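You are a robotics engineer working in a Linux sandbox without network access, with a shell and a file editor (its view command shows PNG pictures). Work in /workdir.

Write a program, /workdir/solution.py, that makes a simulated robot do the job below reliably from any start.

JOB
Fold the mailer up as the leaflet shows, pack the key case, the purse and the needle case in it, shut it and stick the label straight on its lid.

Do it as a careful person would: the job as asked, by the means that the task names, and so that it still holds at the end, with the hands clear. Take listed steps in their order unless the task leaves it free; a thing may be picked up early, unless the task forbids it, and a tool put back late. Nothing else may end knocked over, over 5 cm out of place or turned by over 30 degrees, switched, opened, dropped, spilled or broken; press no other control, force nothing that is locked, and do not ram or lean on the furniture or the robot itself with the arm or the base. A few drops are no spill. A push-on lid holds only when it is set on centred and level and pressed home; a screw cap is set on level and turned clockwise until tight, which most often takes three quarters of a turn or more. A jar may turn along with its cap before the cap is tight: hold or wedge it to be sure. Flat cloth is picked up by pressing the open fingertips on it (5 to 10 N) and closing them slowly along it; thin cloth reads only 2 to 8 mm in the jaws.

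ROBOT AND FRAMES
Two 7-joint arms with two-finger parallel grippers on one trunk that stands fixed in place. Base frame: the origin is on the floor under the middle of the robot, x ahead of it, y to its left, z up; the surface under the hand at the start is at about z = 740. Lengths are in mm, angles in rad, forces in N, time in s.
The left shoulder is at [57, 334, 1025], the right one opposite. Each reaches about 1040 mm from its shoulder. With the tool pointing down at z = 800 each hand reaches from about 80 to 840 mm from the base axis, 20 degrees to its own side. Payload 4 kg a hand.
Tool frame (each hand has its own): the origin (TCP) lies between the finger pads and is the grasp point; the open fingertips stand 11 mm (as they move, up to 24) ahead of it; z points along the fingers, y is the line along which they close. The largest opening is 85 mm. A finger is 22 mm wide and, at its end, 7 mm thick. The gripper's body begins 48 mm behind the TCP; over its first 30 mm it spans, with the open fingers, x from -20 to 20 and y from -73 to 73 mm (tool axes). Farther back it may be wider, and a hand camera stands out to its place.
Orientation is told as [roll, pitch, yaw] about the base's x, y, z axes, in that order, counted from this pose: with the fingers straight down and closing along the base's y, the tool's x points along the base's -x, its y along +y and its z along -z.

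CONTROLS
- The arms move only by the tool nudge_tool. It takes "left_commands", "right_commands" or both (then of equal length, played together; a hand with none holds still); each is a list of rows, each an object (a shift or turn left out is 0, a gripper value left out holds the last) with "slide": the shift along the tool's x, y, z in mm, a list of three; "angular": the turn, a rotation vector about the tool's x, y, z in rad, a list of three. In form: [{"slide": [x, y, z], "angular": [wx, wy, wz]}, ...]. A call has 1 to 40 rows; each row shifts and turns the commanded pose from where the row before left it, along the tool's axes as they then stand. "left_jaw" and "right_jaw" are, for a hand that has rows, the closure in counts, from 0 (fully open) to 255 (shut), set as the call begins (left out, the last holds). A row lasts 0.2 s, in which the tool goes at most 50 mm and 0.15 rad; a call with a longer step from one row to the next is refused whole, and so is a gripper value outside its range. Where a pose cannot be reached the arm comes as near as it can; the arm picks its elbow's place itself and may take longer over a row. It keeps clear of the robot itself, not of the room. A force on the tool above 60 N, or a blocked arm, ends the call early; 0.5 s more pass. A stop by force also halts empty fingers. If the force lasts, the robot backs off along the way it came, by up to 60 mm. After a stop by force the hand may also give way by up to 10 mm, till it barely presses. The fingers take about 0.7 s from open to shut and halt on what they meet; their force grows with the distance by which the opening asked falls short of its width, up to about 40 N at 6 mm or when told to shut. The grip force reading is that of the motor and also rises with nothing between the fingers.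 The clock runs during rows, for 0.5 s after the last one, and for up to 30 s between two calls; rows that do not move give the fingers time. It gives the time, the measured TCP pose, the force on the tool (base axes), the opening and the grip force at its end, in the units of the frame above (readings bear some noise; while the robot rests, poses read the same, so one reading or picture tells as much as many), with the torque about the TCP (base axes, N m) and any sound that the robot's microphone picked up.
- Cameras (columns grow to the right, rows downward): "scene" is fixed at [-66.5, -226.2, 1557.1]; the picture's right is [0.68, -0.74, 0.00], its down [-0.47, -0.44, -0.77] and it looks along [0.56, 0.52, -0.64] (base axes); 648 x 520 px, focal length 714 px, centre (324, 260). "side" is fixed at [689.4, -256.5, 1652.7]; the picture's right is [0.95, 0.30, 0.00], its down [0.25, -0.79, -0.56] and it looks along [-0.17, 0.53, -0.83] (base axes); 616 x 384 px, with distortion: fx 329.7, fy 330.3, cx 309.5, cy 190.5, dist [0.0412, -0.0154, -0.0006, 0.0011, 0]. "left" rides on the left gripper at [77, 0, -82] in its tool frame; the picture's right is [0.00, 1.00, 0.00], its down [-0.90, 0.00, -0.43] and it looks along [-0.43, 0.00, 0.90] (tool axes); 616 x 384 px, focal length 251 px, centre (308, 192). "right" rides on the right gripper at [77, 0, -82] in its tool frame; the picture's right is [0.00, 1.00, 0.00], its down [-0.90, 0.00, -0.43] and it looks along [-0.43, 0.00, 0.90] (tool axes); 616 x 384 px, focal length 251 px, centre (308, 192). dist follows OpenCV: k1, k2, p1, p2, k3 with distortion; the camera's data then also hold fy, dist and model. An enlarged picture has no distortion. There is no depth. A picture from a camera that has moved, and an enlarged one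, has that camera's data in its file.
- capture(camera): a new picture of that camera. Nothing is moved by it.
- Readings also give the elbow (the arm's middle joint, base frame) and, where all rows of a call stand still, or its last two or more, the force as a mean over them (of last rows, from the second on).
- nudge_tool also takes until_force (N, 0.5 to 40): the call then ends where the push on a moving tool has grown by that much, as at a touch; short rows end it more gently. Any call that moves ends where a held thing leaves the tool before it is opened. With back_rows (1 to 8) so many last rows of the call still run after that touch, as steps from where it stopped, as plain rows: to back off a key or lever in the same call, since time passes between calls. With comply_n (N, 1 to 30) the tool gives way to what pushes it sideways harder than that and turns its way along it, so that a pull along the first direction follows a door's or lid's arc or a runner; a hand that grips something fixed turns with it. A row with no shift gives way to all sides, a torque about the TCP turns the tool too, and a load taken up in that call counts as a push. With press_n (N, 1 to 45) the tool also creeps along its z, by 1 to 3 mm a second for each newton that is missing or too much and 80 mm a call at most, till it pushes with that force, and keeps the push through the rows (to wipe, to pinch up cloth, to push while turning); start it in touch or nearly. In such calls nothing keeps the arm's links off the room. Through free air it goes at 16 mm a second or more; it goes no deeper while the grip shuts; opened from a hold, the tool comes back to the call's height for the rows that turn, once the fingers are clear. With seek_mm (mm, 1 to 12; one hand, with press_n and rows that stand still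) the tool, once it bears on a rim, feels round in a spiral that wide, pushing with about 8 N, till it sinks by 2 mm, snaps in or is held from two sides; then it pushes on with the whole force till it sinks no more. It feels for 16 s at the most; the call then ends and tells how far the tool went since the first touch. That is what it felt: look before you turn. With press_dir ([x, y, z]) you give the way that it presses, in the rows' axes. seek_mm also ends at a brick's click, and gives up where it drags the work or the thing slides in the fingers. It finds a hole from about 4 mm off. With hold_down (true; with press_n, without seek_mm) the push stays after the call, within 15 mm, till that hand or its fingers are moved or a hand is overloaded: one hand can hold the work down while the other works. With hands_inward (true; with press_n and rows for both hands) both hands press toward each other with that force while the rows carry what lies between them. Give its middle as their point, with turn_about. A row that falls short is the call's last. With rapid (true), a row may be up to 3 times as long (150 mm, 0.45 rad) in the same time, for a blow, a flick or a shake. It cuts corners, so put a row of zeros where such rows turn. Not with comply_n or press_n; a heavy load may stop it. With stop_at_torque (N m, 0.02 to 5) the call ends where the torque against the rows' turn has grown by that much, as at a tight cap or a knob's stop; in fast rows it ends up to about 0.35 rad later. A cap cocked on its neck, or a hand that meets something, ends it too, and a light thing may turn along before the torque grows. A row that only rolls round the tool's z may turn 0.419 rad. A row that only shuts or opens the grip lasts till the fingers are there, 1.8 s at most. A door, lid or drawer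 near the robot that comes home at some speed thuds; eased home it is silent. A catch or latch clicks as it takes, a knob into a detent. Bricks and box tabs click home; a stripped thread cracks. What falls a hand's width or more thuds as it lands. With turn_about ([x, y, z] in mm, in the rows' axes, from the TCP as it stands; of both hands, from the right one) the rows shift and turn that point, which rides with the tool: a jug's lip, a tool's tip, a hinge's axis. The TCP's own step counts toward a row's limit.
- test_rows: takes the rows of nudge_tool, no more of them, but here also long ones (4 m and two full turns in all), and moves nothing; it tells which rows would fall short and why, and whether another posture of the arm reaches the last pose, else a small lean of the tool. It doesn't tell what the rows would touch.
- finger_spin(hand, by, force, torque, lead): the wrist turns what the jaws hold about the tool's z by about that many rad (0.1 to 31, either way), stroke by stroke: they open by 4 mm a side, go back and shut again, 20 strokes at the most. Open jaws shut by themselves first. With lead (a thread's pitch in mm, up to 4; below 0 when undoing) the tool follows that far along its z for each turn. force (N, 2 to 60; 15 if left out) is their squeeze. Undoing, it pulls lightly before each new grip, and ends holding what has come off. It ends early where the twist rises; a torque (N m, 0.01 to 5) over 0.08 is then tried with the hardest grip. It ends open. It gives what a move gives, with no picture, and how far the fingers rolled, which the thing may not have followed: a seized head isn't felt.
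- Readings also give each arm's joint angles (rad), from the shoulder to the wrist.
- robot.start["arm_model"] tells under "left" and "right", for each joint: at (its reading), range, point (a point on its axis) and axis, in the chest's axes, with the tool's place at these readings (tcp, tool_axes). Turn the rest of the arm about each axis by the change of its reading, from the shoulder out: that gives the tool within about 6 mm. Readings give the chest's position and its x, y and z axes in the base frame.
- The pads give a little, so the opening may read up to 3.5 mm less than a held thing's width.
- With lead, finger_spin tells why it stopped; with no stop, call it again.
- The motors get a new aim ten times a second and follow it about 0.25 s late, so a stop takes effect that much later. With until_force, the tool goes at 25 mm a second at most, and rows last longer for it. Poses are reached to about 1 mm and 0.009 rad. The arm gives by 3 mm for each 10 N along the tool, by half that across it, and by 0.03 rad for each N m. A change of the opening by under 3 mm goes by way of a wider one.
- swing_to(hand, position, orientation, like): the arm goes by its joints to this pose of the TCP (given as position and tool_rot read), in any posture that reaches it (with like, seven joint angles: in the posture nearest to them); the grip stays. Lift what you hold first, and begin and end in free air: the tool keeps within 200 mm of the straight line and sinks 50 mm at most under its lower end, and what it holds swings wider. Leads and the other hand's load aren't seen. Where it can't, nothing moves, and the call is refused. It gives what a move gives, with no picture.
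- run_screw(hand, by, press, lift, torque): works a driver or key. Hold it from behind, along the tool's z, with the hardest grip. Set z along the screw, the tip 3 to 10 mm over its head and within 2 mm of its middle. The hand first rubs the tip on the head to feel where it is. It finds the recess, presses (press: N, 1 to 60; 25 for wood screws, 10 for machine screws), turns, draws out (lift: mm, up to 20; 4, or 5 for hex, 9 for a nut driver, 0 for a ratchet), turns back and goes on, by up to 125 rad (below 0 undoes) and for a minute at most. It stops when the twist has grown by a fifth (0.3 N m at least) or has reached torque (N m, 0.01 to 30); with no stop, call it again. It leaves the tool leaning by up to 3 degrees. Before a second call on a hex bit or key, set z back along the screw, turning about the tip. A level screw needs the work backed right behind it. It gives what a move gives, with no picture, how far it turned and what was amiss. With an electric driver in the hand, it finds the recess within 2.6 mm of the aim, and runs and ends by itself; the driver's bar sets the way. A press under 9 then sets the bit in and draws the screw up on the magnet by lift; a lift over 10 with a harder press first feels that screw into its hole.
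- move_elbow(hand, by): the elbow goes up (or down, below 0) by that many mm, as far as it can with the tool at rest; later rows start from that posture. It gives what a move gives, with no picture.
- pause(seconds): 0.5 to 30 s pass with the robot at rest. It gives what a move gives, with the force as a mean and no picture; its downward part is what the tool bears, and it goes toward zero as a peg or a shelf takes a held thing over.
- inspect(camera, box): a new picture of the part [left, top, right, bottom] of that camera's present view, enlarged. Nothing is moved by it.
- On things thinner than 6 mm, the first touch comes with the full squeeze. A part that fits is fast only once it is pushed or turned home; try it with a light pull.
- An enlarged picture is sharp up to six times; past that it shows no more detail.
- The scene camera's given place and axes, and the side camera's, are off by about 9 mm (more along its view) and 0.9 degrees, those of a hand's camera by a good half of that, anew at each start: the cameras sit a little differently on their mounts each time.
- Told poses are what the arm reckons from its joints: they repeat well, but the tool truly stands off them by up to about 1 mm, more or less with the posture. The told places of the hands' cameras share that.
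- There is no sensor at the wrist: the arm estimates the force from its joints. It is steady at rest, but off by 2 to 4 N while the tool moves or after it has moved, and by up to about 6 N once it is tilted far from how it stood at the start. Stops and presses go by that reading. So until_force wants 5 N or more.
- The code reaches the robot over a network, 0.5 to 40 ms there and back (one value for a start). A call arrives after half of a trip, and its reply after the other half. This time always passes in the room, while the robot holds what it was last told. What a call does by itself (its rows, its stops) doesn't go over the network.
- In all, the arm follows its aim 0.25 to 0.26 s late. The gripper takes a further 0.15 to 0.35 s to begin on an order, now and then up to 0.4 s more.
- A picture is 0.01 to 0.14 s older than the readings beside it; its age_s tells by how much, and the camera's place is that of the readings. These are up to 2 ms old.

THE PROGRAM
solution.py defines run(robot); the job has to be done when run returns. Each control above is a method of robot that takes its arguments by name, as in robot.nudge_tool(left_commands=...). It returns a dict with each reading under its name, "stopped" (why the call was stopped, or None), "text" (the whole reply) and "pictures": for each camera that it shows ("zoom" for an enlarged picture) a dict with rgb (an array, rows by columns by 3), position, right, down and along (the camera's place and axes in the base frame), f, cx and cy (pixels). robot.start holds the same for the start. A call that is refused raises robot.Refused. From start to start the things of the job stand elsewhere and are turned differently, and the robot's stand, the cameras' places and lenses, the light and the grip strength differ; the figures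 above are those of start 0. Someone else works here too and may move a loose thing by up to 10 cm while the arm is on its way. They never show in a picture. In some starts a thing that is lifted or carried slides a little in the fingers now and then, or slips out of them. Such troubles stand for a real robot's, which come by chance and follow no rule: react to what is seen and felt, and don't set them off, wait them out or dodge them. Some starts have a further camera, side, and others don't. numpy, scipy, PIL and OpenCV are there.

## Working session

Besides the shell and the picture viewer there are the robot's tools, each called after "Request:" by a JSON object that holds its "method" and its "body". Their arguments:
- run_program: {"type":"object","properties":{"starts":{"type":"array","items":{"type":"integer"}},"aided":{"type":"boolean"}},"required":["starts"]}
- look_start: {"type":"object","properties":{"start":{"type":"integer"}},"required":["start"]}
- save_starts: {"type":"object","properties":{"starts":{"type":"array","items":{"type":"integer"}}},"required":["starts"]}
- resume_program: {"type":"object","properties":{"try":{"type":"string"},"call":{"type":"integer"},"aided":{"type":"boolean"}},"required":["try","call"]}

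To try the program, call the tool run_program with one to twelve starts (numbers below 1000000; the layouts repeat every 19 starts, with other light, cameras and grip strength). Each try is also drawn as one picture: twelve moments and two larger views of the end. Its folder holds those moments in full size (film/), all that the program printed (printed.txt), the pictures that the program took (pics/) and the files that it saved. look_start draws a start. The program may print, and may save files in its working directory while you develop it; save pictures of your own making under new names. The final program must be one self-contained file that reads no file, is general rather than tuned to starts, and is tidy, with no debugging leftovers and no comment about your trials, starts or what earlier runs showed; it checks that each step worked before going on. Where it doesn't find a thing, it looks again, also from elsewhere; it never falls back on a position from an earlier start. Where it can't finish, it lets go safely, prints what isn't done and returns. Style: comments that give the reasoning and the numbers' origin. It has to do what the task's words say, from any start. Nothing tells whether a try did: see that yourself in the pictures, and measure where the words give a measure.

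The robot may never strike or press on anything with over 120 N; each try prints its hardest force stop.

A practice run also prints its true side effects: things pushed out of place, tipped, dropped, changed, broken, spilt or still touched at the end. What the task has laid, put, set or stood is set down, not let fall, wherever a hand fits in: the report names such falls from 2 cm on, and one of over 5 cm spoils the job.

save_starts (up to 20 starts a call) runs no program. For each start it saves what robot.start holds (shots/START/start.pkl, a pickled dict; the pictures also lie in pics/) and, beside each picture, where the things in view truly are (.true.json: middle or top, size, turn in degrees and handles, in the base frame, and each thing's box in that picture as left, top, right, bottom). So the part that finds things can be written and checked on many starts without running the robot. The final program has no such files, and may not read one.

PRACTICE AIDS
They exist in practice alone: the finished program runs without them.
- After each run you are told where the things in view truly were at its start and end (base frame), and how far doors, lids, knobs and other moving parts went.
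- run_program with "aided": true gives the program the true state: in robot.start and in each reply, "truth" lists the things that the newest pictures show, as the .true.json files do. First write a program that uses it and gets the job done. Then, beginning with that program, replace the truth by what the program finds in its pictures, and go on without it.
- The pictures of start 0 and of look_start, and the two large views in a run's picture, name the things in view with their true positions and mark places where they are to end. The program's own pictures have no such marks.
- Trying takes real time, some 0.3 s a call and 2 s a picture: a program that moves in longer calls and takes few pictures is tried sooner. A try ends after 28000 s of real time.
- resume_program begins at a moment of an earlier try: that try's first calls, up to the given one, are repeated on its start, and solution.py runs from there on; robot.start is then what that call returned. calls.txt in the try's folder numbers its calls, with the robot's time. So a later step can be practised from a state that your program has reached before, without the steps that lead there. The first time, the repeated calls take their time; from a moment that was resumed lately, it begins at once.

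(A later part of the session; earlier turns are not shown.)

```bash
cd /workdir && ls && wc -l dev/*.py tmp/lab5.py && cat dev/core.py
```

```text
dev
pics
runs
shots
solution.py
start0
tmp
   53 dev/aid.py
   56 dev/chk.py
  262 dev/core.py
    6 dev/dry.py
   85 dev/kin.py
   92 dev/lib0.py
   26 dev/model.py
    9 dev/mont.py
   20 dev/ortho.py
   39 dev/paths.py
  433 dev/steps.py
   24 dev/tops.py
   41 tmp/lab5.py
 1146 total
import re

import cv2
import numpy as np
from scipy.spatial.transform import Rotation

HANDS = ('left', 'right')
TIP = 24.0            # the shut fingertips stand this far ahead of the TCP
CARD = 3.0            # thickness of the board; its creases lie at half of that


class Failed(Exception):
    """A step that could not be done."""


def sind(a):
    return np.sin(np.radians(a))


def cosd(a):
    return np.cos(np.radians(a))


def vec(*a):
    return np.array(a, float)


def unit(v):
    return np.asarray(v, float) / np.linalg.norm(v)


def wrap(a, period=360.0):
    return (a + period / 2) % period - period / 2


def turn(rotvec):
    return cv2.Rodrigues(np.asarray(rotvec, float))[0]


def turn_z(a):
    return turn([0, 0, np.radians(a)])


# A pose is six numbers: where the shut fingertips are (x, y, z), how many degrees the hand
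# leans from upright toward x and toward y, and the bearing of the tool's x (the camera's side).
# Poses are blended number by number, so the wrist always turns the way that is meant.

def axes_of(pose):
    return turn(np.radians([-pose[4], pose[3], 0])) @ turn_z(pose[5]) @ np.diag([1., -1, -1])


def tcp_of(pose):
    return pose[:3] - TIP * axes_of(pose)[:, 2]


def pose_from(tcp, axes, near_spin):
    up = -axes[:, 2]
    lean = up[:2] / max(np.hypot(*up[:2]), 1e-9) * np.degrees(np.arccos(np.clip(up[2], -1, 1)))
    x = turn(np.radians([lean[1], -lean[0], 0])) @ axes[:, 0]
    spin = near_spin + wrap(np.degrees(np.arctan2(x[1], x[0])) - near_spin)
    return np.r_[tcp + TIP * axes[:, 2], lean, spin]


def raised(pose, dz):
    return pose + vec(0, 0, dz, 0, 0, 0)


def swung(pose, pivot, degrees):
    """The pose turned about a point by a rotation vector."""
    rotation = turn(np.radians(degrees))
    return pose_from(pivot + rotation @ (tcp_of(pose) - pivot), rotation @ axes_of(pose), pose[5])


# Corners of the shut fingers' end, from the tip, in tool axes: the pads and their backing.
TIP_CORNERS = np.array([[sx * x, sy * y, z] for x, y, z in ((11, 6.3, 0), (7, 12.5, -6.5))
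                        for sx in (-1, 1) for sy in (-1, 1)])


def touching(point, normal, hold, pads_only=False):
    """The pose in which the fingers' foremost corner along `normal` lies at `point`.

    `hold` is (lean, lean, spin). Across the normal, level, the fingers stay centred on the point.
    """
    corners = (TIP_CORNERS[:4] if pads_only else TIP_CORNERS) @ axes_of(np.r_[0, 0, 0, hold]).T
    depth = corners @ unit(normal)
    weight = np.exp((depth - depth.max()) / 0.5)
    offset = weight @ corners / weight.sum()
    offset += unit(normal) * (depth.max() - offset @ unit(normal))
    across = np.cross(normal, [0, 0, 1])
    if np.linalg.norm(across) > 1e-3:
        offset -= unit(across) * (offset @ unit(across))
    else:
        offset[:2] = 0
    return np.r_[point - offset, hold]


class Arms:
    """Both arms: turns lists of poses into the rows of nudge_tool."""

    def __init__(self, robot):
        self.robot = robot
        self.reading = robot.start
        self.heard = []
        self.aim = {hand: self.pose(hand, 90.0) for hand in HANDS}

    def note(self, reply):
        if 'left_position' in reply:
            self.reading = reply
        self.heard += re.findall(r'[^\n]*(?:click|thud|crack|sound)[^\n]*', reply['text'])
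        return reply

    def pose(self, hand, near_spin=None):
        axes = Rotation.from_euler('xyz', self.reading[hand + '_tool_rot']).as_matrix() @ np.diag([-1., 1, -1])
        return pose_from(np.array(self.reading[hand + '_position'], float), axes,
                         self.aim[hand][5] if near_spin is None else near_spin)

    def force(self, hand):
        return np.array(self.reading[hand + '_contact_force'], float)

    def width(self, hand):
        return self.reading[hand + '_grip_width']

    def rows(self, paths, speed, spin_rate):
        """Rows for hands that pass their n-th poses together, and the pose that each row heads for."""
        at = {hand: self.aim[hand] for hand in paths}
        rows, legs = {hand: [] for hand in paths}, []
        for leg in range(max(map(len, paths.values()))):
            goal = {hand: path[min(leg, len(path) - 1)] for hand, path in paths.items()}
            seconds = 0.0
            for hand in paths:
                change = np.abs(goal[hand] - at[hand])
                # A row turns 0.15 rad at most (43 degrees a second), a pure roll 0.419 rad.
                rate = spin_rate or (115.0 if change[:5].max() < 1e-6 else 42.0)
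                seconds = max(seconds, np.linalg.norm(tcp_of(goal[hand]) - tcp_of(at[hand])) / speed,
                              (np.hypot(*change[3:5]) + change[5]) / rate)
            count = max(1, int(np.ceil(seconds / 0.2 - 1e-6)))     # a row lasts 0.2 s
            for hand in paths:
                steps = np.linspace(at[hand], goal[hand], count + 1)
                for a, b in zip(steps, steps[1:]):
                    axes = axes_of(a)
                    rows[hand].append({'slide': (axes.T @ (tcp_of(b) - tcp_of(a))).tolist(),
                                       'angular': Rotation.from_matrix(axes.T @ axes_of(b)).as_rotvec().tolist()})
            at, legs = goal, legs + [leg] * count
        return rows, legs

    def move(self, paths, speed=200.0, spin_rate=None, jaws=None, wait=0, loaded=False, **options):
        """Moves hands along {hand: [poses]}; jaws is {hand: opening in mm}.

        The arm is soft, so under load (`loaded`) the aim, not the reading, is where the next
        move starts from. Returns why the move was stopped, or None.
        """
        paths = {hand: [np.asarray(p, float) for p in path] for hand, path in paths.items()}
        for hand, opening in (jaws or {}).items():
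            options[hand + '_jaw'] = int(np.clip(round((85.3 - opening) / 0.336), 0, 255)) if opening else 255
        while True:
            rows, legs = self.rows(paths, speed, spin_rate)
            for hand in rows:
                rows[hand] += [{'slide': [0, 0, 0]}] * wait
            for first in range(0, len(legs) + wait, 40):
                reply = self.note(self.robot.nudge_tool(
                    **{hand + '_commands': r[first:first + 40] for hand, r in rows.items()}, **options))
                stopped = reply['stopped'] or ('out of reach' if 'short by' in reply['text'] else None)
                if stopped:
                    print('   STOP', stopped[:110], re.findall(r'\(row[^\n]*short by[^\n]*', reply['text']), *[(h, reply[h + '_joint angles']) for h in rows if 'reach' in stopped])
                    break
            for hand, path in paths.items():
                self.aim[hand] = path[-1]
                now = self.pose(hand)
                adrift = np.linalg.norm(now[:3] - path[-1][:3]) > 1.5 or np.abs(now[3:] - path[-1][3:]).max() > 0.8
                if stopped or 'press_n' in options or (adrift and not loaded):
                    self.aim[hand] = now
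            if not (stopped and 'left the tool' in stopped):
                return stopped
            # Card that merely lay against both fingers counts as held; carry on from that row.
            row = re.search(r'row (\d+)', stopped)
            leg = legs[min(first + int(row[1]) - 1, len(legs) - 1)] if row else legs[-1]
            paths = {hand: path[min(leg, len(path) - 1):] for hand, path in paths.items()}

    def go(self, paths, **options):
        """A move that has to get through."""
        stopped = self.move(paths, **options)
        if stopped:
            raise Failed('a move was stopped: ' + stopped[:90])

    def swing(self, hand, pose, like):
        """Goes to a pose by the joints, ending in the posture nearest to `like`."""
        angles = Rotation.from_matrix(axes_of(pose) @ np.diag([-1., 1, -1])).as_euler('xyz')
        reply = self.note(self.robot.swing_to(hand=hand, position=tcp_of(pose).tolist(),
                                              orientation=angles.tolist(), like=list(like)))
        self.aim[hand] = self.pose(hand, pose[5])
        if reply['stopped']:
            raise Failed('a move was stopped: ' + reply['stopped'][:90])

    def press(self, hand, newtons, direction=(0, 0, -1), path=None, wait=3, **options):
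        way = axes_of(self.aim[hand]).T @ unit(direction)
        return self.move({hand: path or [self.aim[hand]]}, wait=wait, press_n=newtons,
                         press_dir=way.tolist(), **options)


# The blank, as measured flat: u to the right and v toward the lid, from the middle of the bottom.
# Each panel: the panel it hangs on, a point of its crease, the way it points, its outline.

def both_sides(points):
    return points + [(-u, v) for u, v in points[::-1]]


PANELS = {
    'bottom': (None, None, None, both_sides([(98.2, -61.4), (98.2, 61.4)])),
    'front': ('bottom', (0, -61.4), (0, -1), both_sides(
        [(0.1, -119.5), (7.8, -122.7), (11, -130.5), (95, -130.5), (95, -61.4)])),
    'back': ('bottom', (0, 61.4), (0, 1), both_sides([(95, 61.4), (95, 130.2)])),
    'lid': ('back', (0, 130.2), (0, 1), both_sides([(87, 130.2), (87, 249.6)])),
    'flap': ('lid', (0, 249.6), (0, 1), both_sides(
        [(82.5, 249.6), (82.5, 289), (79.5, 300), (71.5, 308.5), (60, 311.5)])),
}
EAR = [(95, 65), (148.5, 65), (152.5, 69), (152.5, 113.5), (127.5, 127), (95, 128.3)]
SIDE_PANELS = {
    'outer': ('bottom', 98.2, [(98.2, -63.5), (167.3, -63.5), (167.3, 63.5), (98.2, 63.5)]),
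    'top': ('outer', 167.3, [(167.3, -59.5), (174.1, -59.5), (174.1, 59.5), (167.3, 59.5)]),
    'inner': ('top', 174.1, [(174.1, -59.5), (242, -56.5), (242, -44), (245, -44), (245, -22), (242, -22),
                             (242, 22), (245, 22), (245, 44), (242, 44), (242, 56.5), (174.1, 59.5)]),
    'front ear': ('front', 95, [(u, -v) for u, v in EAR[::-1]]),
    'back ear': ('back', 95, EAR),
    'wing': ('lid', 87, [(87, 132), (103, 136), (125, 151), (140, 167), (149, 184), (149, 224), (87, 246)]),
}
SIDE = {'left': -1, 'right': 1}
for _side, _s in SIDE.items():
    for _name, (_parent, _u, _outline) in SIDE_PANELS.items():
        PANELS[f'{_side} {_name}'] = (_parent if _parent in PANELS else f'{_side} {_parent}', (_s * _u, 0), (_s, 0),
                                      [(_s * u, v) for u, v in _outline][::_s])


def panel_frames(angles):
    """For each panel, the turn and shift that take its flat outline to its folded place."""
    frames = {'bottom': (np.eye(3), vec(0, 0, CARD / 2))}
    for name, (parent, point, way, _) in PANELS.items():
        if parent:
            fold = turn(np.radians(angles.get(name, 0.0)) * vec(way[1], -way[0], 0))
            axes, shift = frames[parent]
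            point = vec(*point, 0)
            frames[name] = axes @ fold, shift + axes @ (point - fold @ point)
    return frames


class Mailer:
    """Where the mailer is believed to lie and how far each crease is folded, in degrees."""

    def __init__(self, centre, yaw):
        self.centre, self.yaw = np.array(centre, float), yaw
        self.angles = {name: 0.0 for name in PANELS if name != 'bottom'}

    def way(self, direction):
        return turn_z(self.yaw) @ np.asarray(direction, float)

    def out(self, pose):
        """A pose in the mailer's frame, given in the robot's."""
        pose = np.asarray(pose, float)
        return np.r_[self.centre + self.way(pose[:3]), self.way([*pose[3:5], 0])[:2], pose[5] + self.yaw]

    def into(self, pose):
        back = turn_z(-self.yaw)
        return np.r_[back @ (pose[:3] - self.centre), (back @ [*pose[3:5], 0])[:2], pose[5] - self.yaw]
```

```bash
cd /workdir && cat dev/steps.py
```

```text
def crease_moment(angle):
    return min(angle, 12 + 0.47 * (angle - 12))


def crease_angle(moment, rest=0.0):
    return max(rest + moment, 12 + (moment - 12) / 0.47)


def rest_after(angle):
    return max(0.0, 0.53 * (angle - 12))


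def on_panel(angles, name, u, v, face=-1):
    axes, shift = panel_frames(angles)[name]
    return axes @ vec(u, v, face * CARD / 2) + shift, axes[:, 2]


def above(pose, z):
    return raised(pose, max(0.0, z - pose[2] - (TIP_CORNERS @ axes_of(pose).T)[:, 2].min()))


def leaning(sideways, forward, spin=90):
    axes = turn([0, np.radians(sideways), 0]) @ turn([np.radians(forward), 0, 0]) @ axes_of(vec(0, 0, 0, 0, 0, spin))
    return pose_from(np.zeros(3), axes, spin)[3:]


def finger_at(point, opening, hold, toward):
    axes = axes_of(np.r_[0, 0, 0, hold])
    side = np.sign(axes[:, 1] @ toward)
    return np.r_[point - axes @ vec(0, side * opening / 2, -13 * (opening / 85) ** 2.2), hold]


def hook_path(s, v, steps):
    return [finger_at(vec(s * (98.2 + r * cosd(a)), v, 1.5 + r * sind(a)), 70, leaning(s * 45, 0), (s, 0, 0)) for r, a in steps]


def roll_pose(s, curl, opening):
    lean = np.interp(curl, (45, 90, 120, 155), (50, 30, 15, 0))
    crease = vec(98.2 - 6.8 * sind(curl / 2), 70.6 + 6.8 * cosd(curl / 2)) + 1.5 * vec(cosd(curl), sind(curl))
    u = 100.2 - opening * cosd(lean)
    z = crease[1] + (crease[0] - u) * cosd(curl) / sind(curl) if curl < 160 else 0
    return finger_at(vec(s * u, 0, max(z, 33)), opening, leaning(s * lean, np.interp(lean, (30, 50), (20, 8))), (-s, 0, 0))


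def wing_pose(side, back, lid, fold):
    s, name = SIDE[side], side + ' wing'
    axes, shift = panel_frames({'back': back, 'lid': lid, name: fold})[name]
    x, z = axes @ vec(-s, 0, 0), axes @ vec(0, -1, 0)
    tip = axes @ vec(s * (87 + 42), 130.2 + 84, 0) + shift
    return pose_from(tip - TIP * z, np.stack([x, np.cross(z, x), z], 1), 90)


SPAN = 62


def flap_pose(back, L, f, by_edge, u=-10):
    angles = {'back': back, 'lid': 90 - back + L, 'flap': f}
    hold = (0, -np.interp(L + f, (125, 165), (35, 18)), 90)
    if by_edge:
        return np.r_[on_panel(angles, 'flap', u, 311.5, 0)[0] + 1.5 * axes_of(np.r_[0, 0, 0, hold])[:, 2], hold]
    return touching(*on_panel(angles, 'flap', u, 249.6 + 51), hold, True)


def tuck_pose(back, L, f, u=-15):
    r = np.interp(L + f, (125, 162, 178), (48, 43, 31))
    point, _ = on_panel({'back': back, 'lid': 90 - back + L, 'flap': f}, 'flap', u, 249.6 + r)
    lean = max(0.0, np.degrees(np.arcsin((r + 1.5 * np.tan(np.radians(f / 2))) * sind(f) / SPAN)) + L - 90)
    point = point + vec(0, np.interp(L + f, (80, 100), (6.5, 0)), 0)
    return finger_at(point, SPAN, (0, -lean, 180), (0, -1, 0))


def lid_pose(back, L, a, lean, u=-15):
    point, _ = on_panel({'back': back, 'lid': 90 - back + L}, 'lid', u, 130.2 + a)
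    return finger_at(point, SPAN, (0, -lean, 180), (0, 1, 0))


HOLD_WALL = (99.5, 0, 65, 25, 0, 0)
HOLD_IN = {'left': (-42, -5, 3, -15, 0, 180), 'right': (42, -5, 3, 15, 0, 0)}
HOLD_B = (50, -20, 7, 45, -12, 270)
OTHER = {'left': 'right', 'right': 'left'}
FRONT = {'left': 258.0, 'right': 270.0}


class Job:
    def __init__(self, robot):
        self.arms = Arms(robot)
        self.eyes = Eyes(robot, self.arms)
        self.mailer = None
        self.holder = None

    def go(self, hand, path, opening=None, free=False, **options):
        jaws = None if opening is None else {hand: opening}
        (self.arms.move if free else self.arms.go)({hand: [self.mailer.out(p) for p in path]}, jaws=jaws, **options)
        self.follow_holder()

    def where(self, hand):
        return self.mailer.into(self.arms.pose(hand))

    def follow_holder(self):
        if self.holder:
            hand, was = self.holder
            now = self.arms.pose(hand)[:2]
            self.mailer.centre[:2] += now - was
            self.holder = hand, now

    def hold(self, hand, pose, opening=0, newtons=32):
        pose = np.asarray(pose, float)
        self.go(hand, [raised(pose, 130), raised(pose, 5)], opening)
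        self.arms.press(hand, newtons, hold_down=True)
        self.holder = hand, self.arms.pose(hand)[:2]

    def park(self, hand, spin=None):
        here = self.mailer.into(self.arms.aim[hand])
        place = vec(SIDE[hand] * 240, -10, 170, SIDE[hand] * 10, 0, here[5])
        self.go(hand, [raised(here, max(0, 130 - here[2])), place], speed=240)
        if spin is not None:
            self.go(hand, [np.r_[place[:5], spin]])

    def let_go(self):
        hand, _ = self.holder
        self.holder = None
        self.arms.aim[hand] = self.arms.pose(hand)
        here = self.where(hand)
        self.go(hand, [raised(here, 25)], speed=60, wait=1)
        self.go(hand, [raised(here, 130)])

    def drag(self, centre, yaw):
        m = self.mailer
        pose = vec(0, 0, -8, 0, 0, 90)
        self.go('left', [raised(pose, 130), raised(pose, 6)], 85)
        self.arms.press('left', 12)
        start = m.into(self.arms.aim['left'])
        self.arms.press('left', 12, path=[Mailer([*centre, 740], yaw).out(start)], speed=60, spin_rate=15)
        self.arms.go({'left': [raised(self.arms.aim['left'], 130)]})
        self.eyes.look(m, 'left', 'dragged')

    def prise(self, hand, edge, inward, radius, hold, height=38):
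        m, arms = self.mailer, self.arms
        edge, inward = vec(*edge, 0), vec(*inward, 0)

        def at(z, bite):
            back = radius - np.sqrt(radius ** 2 - max(z, 0) ** 2)
            return touching(edge + (back + bite) * inward + vec(0, 0, z - 1), inward, hold, True)
        self.go(hand, [at(0, -7) + vec(0, 0, 15, 0, 0, 0), raised(at(0, -7), 4), at(0, -7)], speed=60, wait=2, loaded=True)
        idle = arms.force(hand)
        push = lambda: (idle - arms.force(hand)) @ m.way(inward)
        bite = 7.0
        self.go(hand, [at(0, bite)], speed=30, wait=2, loaded=True)
        log = [push()]
        for rise in (np.arange(1, 13), np.arange(14, height + 1, 2)):
            bite += np.clip((13 - push()) * 0.6, -1, 4)
            self.go(hand, [at(z, bite) for z in rise], speed=30, loaded=True)
            log += [push()]
        print('prise', np.array(log), round(bite, 1))
        caught = push() > 4
        self.go(hand, [at(height, -5), raised(at(0, -12), height - 10)], speed=60)
        return caught

    def overfold(self, name, e, u, hold, top=146):
        m = self.mailer

        def push(a):
            if a <= 90:
                p, _ = on_panel({name: a}, name, u, e * 130.3)
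                return touching(vec(p[0], p[1] - e * 3, max(2, p[2] - 20 + a / 12)), (0, -e, 0), hold(a))
            return touching(*on_panel({name: a}, name, u, e * (61.4 + 57)), hold(a))
        a0 = m.angles[name]
        first = push(a0) + vec(0, e * 14, 0, 0, 0, 0)
        yield first
        self.go('left', [push(a) for a in np.r_[np.arange(a0, top - 3, 6), top]], speed=50, loaded=True)
        self.arms.note(self.arms.robot.pause(seconds=8))
        self.eyes.look(m, 'left', 'over', ('right',))
        self.go('left', [push(a) for a in (120, 100, 85, 70, 60)], speed=100)

    def front_wall(self):
        m, arms = self.mailer, self.arms
        hold = (0, 0, 90)
        self.hold('right', (0, 28, 7, 40, 0, 90))
        self.go('left', [(-25, -150, 130, *hold)], 0)
        self.eyes.look(m, 'left', 'held')
        self.prise('left', (-25, -130.5), (0, 1), 69, hold)
        self.eyes.look(m, 'left', 'lifted')
        for first in self.overfold('front', -1, -25, lambda a: hold):
            self.go('left', [first])
        self.go('left', [raised(self.where('left'), 100)])
        self.eyes.look(m, 'left', 'front done')
        self.let_go()

    def back_wall(self):
        m, arms = self.mailer, self.arms
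        look = lambda t: self.eyes.look(m, 'left', t, ('right',))
        self.hold('right', (0, 155, 7, 25, -28, 90))
        u = 0
        self.go('left', [(-200, 100, 150, 0, 0, 90), (u, 200, 100, 0, 0, 90), (u, 325, 30, 0, -5, 90)], 0)
        look('held')
        self.prise('left', (u, 311.5), (0, -1), 62, (0, -5, 90))
        look('prised')
        assert m.angles['flap'] > 10
        self.go('left', [(u, 290, 70, 0, 0, 90), (u, 275, 70, 0, 0, 180)], 85)
        f0 = m.angles['flap']

        def hooked(f, lead):
            z = max(6, 62 * sind(f) - 14)
            return (u, 249.6 + 62 * cosd(f) + 1.5 * sind(f) - lead - 42.5, z - 11, 0, 0, 180)
        self.go('left', [raised(vec(*hooked(f0, -8)), 30), hooked(f0, -8), hooked(f0, 4)], speed=50, loaded=True)
        self.go('left', [hooked(f, 4) for f in np.arange(f0, 66, 5)], speed=25, loaded=True)
        look('hooked')
        grip = vec(u, 250, 38, 0, 0, 180)
        arms.move({'left': [m.out(grip)]}, speed=45, jaws={'left': 0}, wait=4, loaded=True)
        print(arms.width('left'))
        look('pinched')
        self.let_go()
        self.hold('right', HOLD_B)
        pull = lambda a: vec(u, 61.4 + 189 * cosd(a), 38 + 189 * sind(a), 0, -max(0, a - 90) / 2, 180)
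        for part in ((0, 10, 20, 30), (40, 50, 60), (70, 80, 90), (100, 108, 116)):
            self.go('left', [pull(a) for a in part], speed=80, loaded=True)
            look('pull %d' % part[-1])
        arms.note(arms.robot.pause(seconds=6))
        self.go('left', [pull(a) for a in (108, 100, 90, 80, 72)], speed=120, loaded=True)
        self.go('left', [pull(72)], 85, wait=3)
        self.go('left', [raised(pull(72), 40), (30, 255, 245, 0, -12, 90)])
        look('pulled')
        self.back_over()

    def back_over(self):
        m = self.mailer
        look = lambda t: self.eyes.look(m, 'right', t)
        self.let_go()
        self.hold('right', (205, 10, -8, 25, 0, 180), 85)
        look('held')
        u = 30
        push = lambda a: touching(*on_panel({'back': a}, 'back', u, 61.4 + 55), (0, np.interp(a, (80, 135), (28, 6)), 90))
        self.go('left', [(u, 275, 160, 0, -3, 90), (u, 275, 40, 0, 0, 90), (u, 230, 35, 0, 12, 90), (u, 200, 35, 0, 20, 90)], 0)
        self.go('left', [(u, 170, 40, 0, 26, 90), (u, 140, 45, 0, 30, 90), push(75)], speed=80)
        look('75')
        self.go('left', [push(a) for a in (85, 95, 105, 115)], speed=50, loaded=True)
        look('115')
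        self.go('left', [push(a) for a in (125, 133, 140, 147, 153)], speed=50, loaded=True)
        self.arms.note(self.arms.robot.pause(seconds=8))
        look('147')
        self.go('left', [push(a) for a in (130, 115, 100, 85, 75)] + [(u, 160, 60, 0, 5, 90)], speed=100)
        self.go('left', [(u, 180, 230, 0, 0, 90)])
        look('back done')
        self.let_go()

    def ear(self, side, end, top=150):
        m, s, e = self.mailer, SIDE[side], (-1 if end == 'front' else 1)
        name = f'{side} {end} ear'
        look = lambda t: self.eyes.look(m, side, t)
        wall = m.angles[end]

        def push(b):
            f = np.clip((b - 30) / 70, 0, 1)
            hold = (s * (48 - 15 * f), -10 - 10 * f, FRONT[side]) if end == 'back' else (s * 48, 0, FRONT[side])
            return above(touching(*on_panel({end: wall, name: b}, name, s * (95 + 44), e * (61.4 + 17)), hold), 9)
        b0 = m.angles[name]
        first = push(b0) + vec(0, e * 20, 0, 0, 0, 0)
        away = first + vec(s * 80, 0, 40, 0, 0, 0)
        self.go(side, [raised(away, 100), away, first], 0)
        self.go(side, [push(b) for b in np.r_[np.arange(b0, top, 12), top]], speed=60, loaded=True)
        self.arms.note(self.arms.robot.pause(seconds=7))
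        self.go(side, [push(b) for b in (125, 105, 85, 65)] + [push(65) + vec(s * 70, 0, 50, 0, 0, 0)], speed=100)
        look(name)

    def ears(self, side):
        other = OTHER[side]
        self.park(side, FRONT[side])
        self.park(other, HOLD_IN[other][5])
        self.hold(other, HOLD_IN[other])
        self.ear(side, 'back')
        self.ear(side, 'front')

    def true_wall(self, side, end, angle):
        m, s, e = self.mailer, SIDE[side], (-1 if end == 'front' else 1)
        push = lambda a: touching(*on_panel({end: a}, end, s * 76, e * (61.4 + 48)), (s * 52, 22 if e > 0 else -6, FRONT[side]))
        first = push(62)
        away = first + vec(s * 100, 0, 20, 0, 0, 0)
        self.go(side, [away, first])
        self.go(side, [push(80), push(angle)], speed=40, loaded=True, wait=1)
        self.eyes.look(m, side, 'true ' + end, (OTHER[side],))
        self.go(side, [first, away], speed=150)

    def side_wall(self, side, v=0):
        m, s, arms = self.mailer, SIDE[side], self.arms
        look = lambda t: self.eyes.look(m, side, t)
        self.park(side, 90)
        self.go(side, [(s * 255, v, 60, 0, 0, 90)], 0)
        look('before')
        self.prise(side, (s * 242, v), (-s, 0), 72, (0, 0, 90), 50)
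        look('prised')
        enter = hook_path(s, v, [(152, 1.8), (134, 2.2)])
        self.go(side, [raised(enter[0], 30), enter[0]], 70, speed=100)
        self.go(side, [enter[1]] + hook_path(s, v, [(130, 10), (128, 20), (126, 35)]), speed=50, loaded=True)
        look('hooked')
        self.go(side, hook_path(s, v, [(112, 45), (100, 58), (100, 70), (100, 80), (100, 89)]), speed=60, loaded=True, wait=10)
        look('outer up')
        self.go(side, hook_path(s, v, [(100, 75), (100, 60), (105, 40), (165, 33), (200, 20)]), speed=120)
        look('outer free')
        self.roll(side)

    def roll(self, side):
        m, s, arms = self.mailer, SIDE[side], self.arms
        look = lambda t: self.eyes.look(m, side, t)
        under = lambda r, a: finger_at(vec(s * (98.2 + r * cosd(a)), 0, 1.5 + r * sind(a)), 55, leaning(s * 50, 0), (-s, 0, 0))
        self.go(side, [under(165, 22), under(110, 33)], 55)
        self.go(side, [under(105, a) for a in (45, 60, 75, 88)], speed=70, loaded=True)
        look('under')
        self.go(side, [roll_pose(s, c, 55) for c in (45, 55, 65, 75, 85, 95, 105, 115, 123, 130)], speed=40, spin_rate=25, loaded=True)
        look('curl')
        for c, w in ((141, 42), (153, 30), (168, 18), (180, 12)):
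            self.go(side, [raised(roll_pose(s, c, w), 0)], w, speed=12, spin_rate=10, loaded=True, wait=1)
        look('w%.1f' % arms.width(side))
        self.lock(side)

    def lock(self, side):
        m, s, arms = self.mailer, SIDE[side], self.arms
        look = lambda t: self.eyes.look(m, side, t)
        seat = np.r_[s * 94, 5, 20, leaning(0, 30)]
        self.go(side, [seat], speed=30, spin_rate=15, loaded=True)
        arms.press(side, 6, wait=3)
        self.go(side, [swung(self.where(side), vec(s * 94, 0, 74), (0, -s * 7, 0))], spin_rate=7, wait=1, loaded=True)
        look('swung')
        arms.press(side, 45, wait=8)
        look('pressed')
        arms.press(side, 45, wait=4, jaws={side: 19})
        look('loosened')
        here = self.where(side)
        self.go(side, [swung(raised(here, 14), vec(s * 94, 0, 74), (0, s * 5, 0))], 24, speed=40)
        self.go(side, [raised(seat, 100)], speed=120)
        self.eyes.look(m, side, 'locked', ('scene',))

    def pack(self, name, level):
        m, arms = self.mailer, self.arms
        t = self.eyes.T[name]
        (x, y, _), (length, width, height) = t['centre'], t['size']
        spin = wrap(t['yaw'], 180)
        grip = vec(x, y, 742, -25 * cosd(spin), -25 * sind(spin), spin)
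        arms.go({'left': [raised(grip, 130), raised(grip, 30)]}, jaws={'left': min(85, width + 30)})
        self.eyes.look(m, 'left', 'over item')
        arms.go({'left': [grip]}, speed=80)
        arms.go({'left': [grip]}, jaws={'left': width - 8}, wait=4)
        print(name, arms.width('left'), arms.reading['left_grasp_force'])
        hold = leaning(0, 25)
        arms.go({'left': [raised(grip, 130)]})
        self.go('left', [np.r_[-190, -10, 130, hold]])
        self.eyes.look(m, 'left', 'carried')
        print(arms.width('left'), self.eyes.T[name])
        self.go('left', [np.r_[0, -6, 120, hold], np.r_[0, 2, 72, hold], np.r_[0, 6, level + 10, hold]], speed=150)
        self.go('left', [np.r_[0, 6, level - 3, hold]], free=True, speed=20, until_force=6)
        self.go('left', [self.where('left')], width + 14, wait=3)
        self.go('left', [np.r_[0, 2, 72, hold], np.r_[0, -6, 120, hold]], speed=150)
        self.eyes.look(m, 'left', 'packed')
        print(self.eyes.T[name])
        self.go('left', [np.r_[-190, -10, 140, hold]])
        return level + height

    def both(self, paths, **options):
        self.arms.go({h: [self.mailer.out(p) for p in path] for h, path in paths.items()}, **options)

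    def wings(self, lid=42):
        m, arms = self.mailer, self.arms
        look = lambda t: self.eyes.look(m, 'left', t, ('right', 'scene'))
        back = m.angles['back']
        upright = 90 - back
        for side in HANDS:
            self.park(side, wing_pose(side, back, upright, 0)[5])
        grip = {h: wing_pose(h, back, upright, 0) for h in HANDS}
        self.both({h: [raised(p, 60) + vec(SIDE[h] * 80, 0, 0, 0, 0, 0), raised(p, 50), p] for h, p in grip.items()}, jaws=dict(left=60, right=60))
        look('astride')
        self.both({h: [p] for h, p in grip.items()}, jaws=dict(left=0, right=0), wait=4)
        print(arms.width('left'), arms.width('right'))
        self.both({h: [wing_pose(h, back, upright, b) for b in range(12, 97, 12)] for h in HANDS}, loaded=True)
        look('wings in')
        self.lower(back, lid)

    def lower(self, back, lid):
        m, arms = self.mailer, self.arms
        look = lambda t: self.eyes.look(m, 'left', t, ('right', 'scene'))
        slide = max(0, 600 - m.centre[0])
        pose = lambda h, L, v: wing_pose(h, back, 90 - back + L, 96) + vec(0, v, 0, 0, 0, 0)
        self.both({h: [pose(h, f * lid, f * slide) for f in np.linspace(0.1, 1, 10)] for h in HANDS}, loaded=True, speed=60, spin_rate=20)
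        arms.note(arms.robot.pause(seconds=6))
        look('lowered')
        at = {h: m.into(arms.aim[h]) for h in HANDS}
        self.both({h: [p] for h, p in at.items()}, jaws=dict(left=24, right=24), wait=3)
        look('opened')
        away = {h: p + np.r_[-21 * axes_of(p)[:, 2], 0, 0, 0] for h, p in at.items()}
        self.both({h: [p] for h, p in away.items()}, speed=100)
        look('back')
        self.both({h: [p + vec(SIDE[h] * 110, 0, 0, 0, 0, 0), np.r_[SIDE[h] * 200, p[1], 190, 0, -10, 90]] for h, p in away.items()}, speed=150)
        look('released')

    def shut(self):
        m, arms = self.mailer, self.arms
        def look(t):
            self.eyes.look(m, 'left', t, ('right',))
            print('    ', [m.angles[k] for k in ('back', 'lid', 'flap', 'left wing', 'right wing')])
        self.park('right', 0)
        self.go('right', [raised(vec(*HOLD_WALL), 40), raised(vec(*HOLD_WALL), 5)], 70)
        arms.press('right', 20, hold_down=True)
        self.holder = 'right', arms.pose('right')[:2]
        look('holding')
        back, flap = m.angles['back'], m.angles['flap']
        lid = m.angles['lid'] + back - 90
        legs = [(np.interp(f, (flap, 45, 115), (lid, 48, 52)), f) for f in np.linspace(flap, 115, 12)]
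        path = [flap_pose(back, L, f, L + f < 125) for L, f in legs]
        off = path[0] + np.r_[-25 * axes_of(path[0])[:, 2], 0, 0, 0]
        self.go('left', [off + vec(-120, 0, 10, 0, 0, 0), off], 0)
        for part in (path[:4], path[4:8], path[8:]):
            self.go('left', part, speed=40, loaded=True)
            look('crease')
        arms.note(arms.robot.pause(seconds=6))
        self.go('left', [flap_pose(back, 50, f, False) for f in (100, 85, 70, 55, 40)], speed=60, loaded=True)
        first = tuck_pose(back, 22, 60)
        self.go('left', [np.r_[-15, -70, 215, 0, -15, 90], raised(first, 40)], SPAN)
        look('set')
        legs = [(22, 60), (32, 60), (42, 62), (47, 70)] + [(49, f) for f in (80, 90, 100, 108, 115)]
        for part in (legs[:4], legs[4:6], legs[6:], ((55, 115), (60, 114)), ((65, 112), (70, 108))):
            self.go('left', [tuck_pose(back, L, f) for L, f in part], speed=35, loaded=True)
            look('%d %d' % part[-1])
        self.go('left', [lid_pose(back, 75, 70, 6), lid_pose(back, 82, 78, 3)], speed=25, loaded=True)
        look('82')
        self.go('left', [lid_pose(back, 88, 80, 0)], speed=25, loaded=True)
        arms.press('left', 10, wait=20)
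        look('pressed')
        self.go('left', [raised(self.where('left'), 40), (-200, 0, 170, -10, 0, 180)])
        look('free')
        self.let_go()
        self.park('right')
        arms.note(arms.robot.pause(seconds=10))
        self.eyes.look(m, 'scene', 'later', ('left', 'right'))
```

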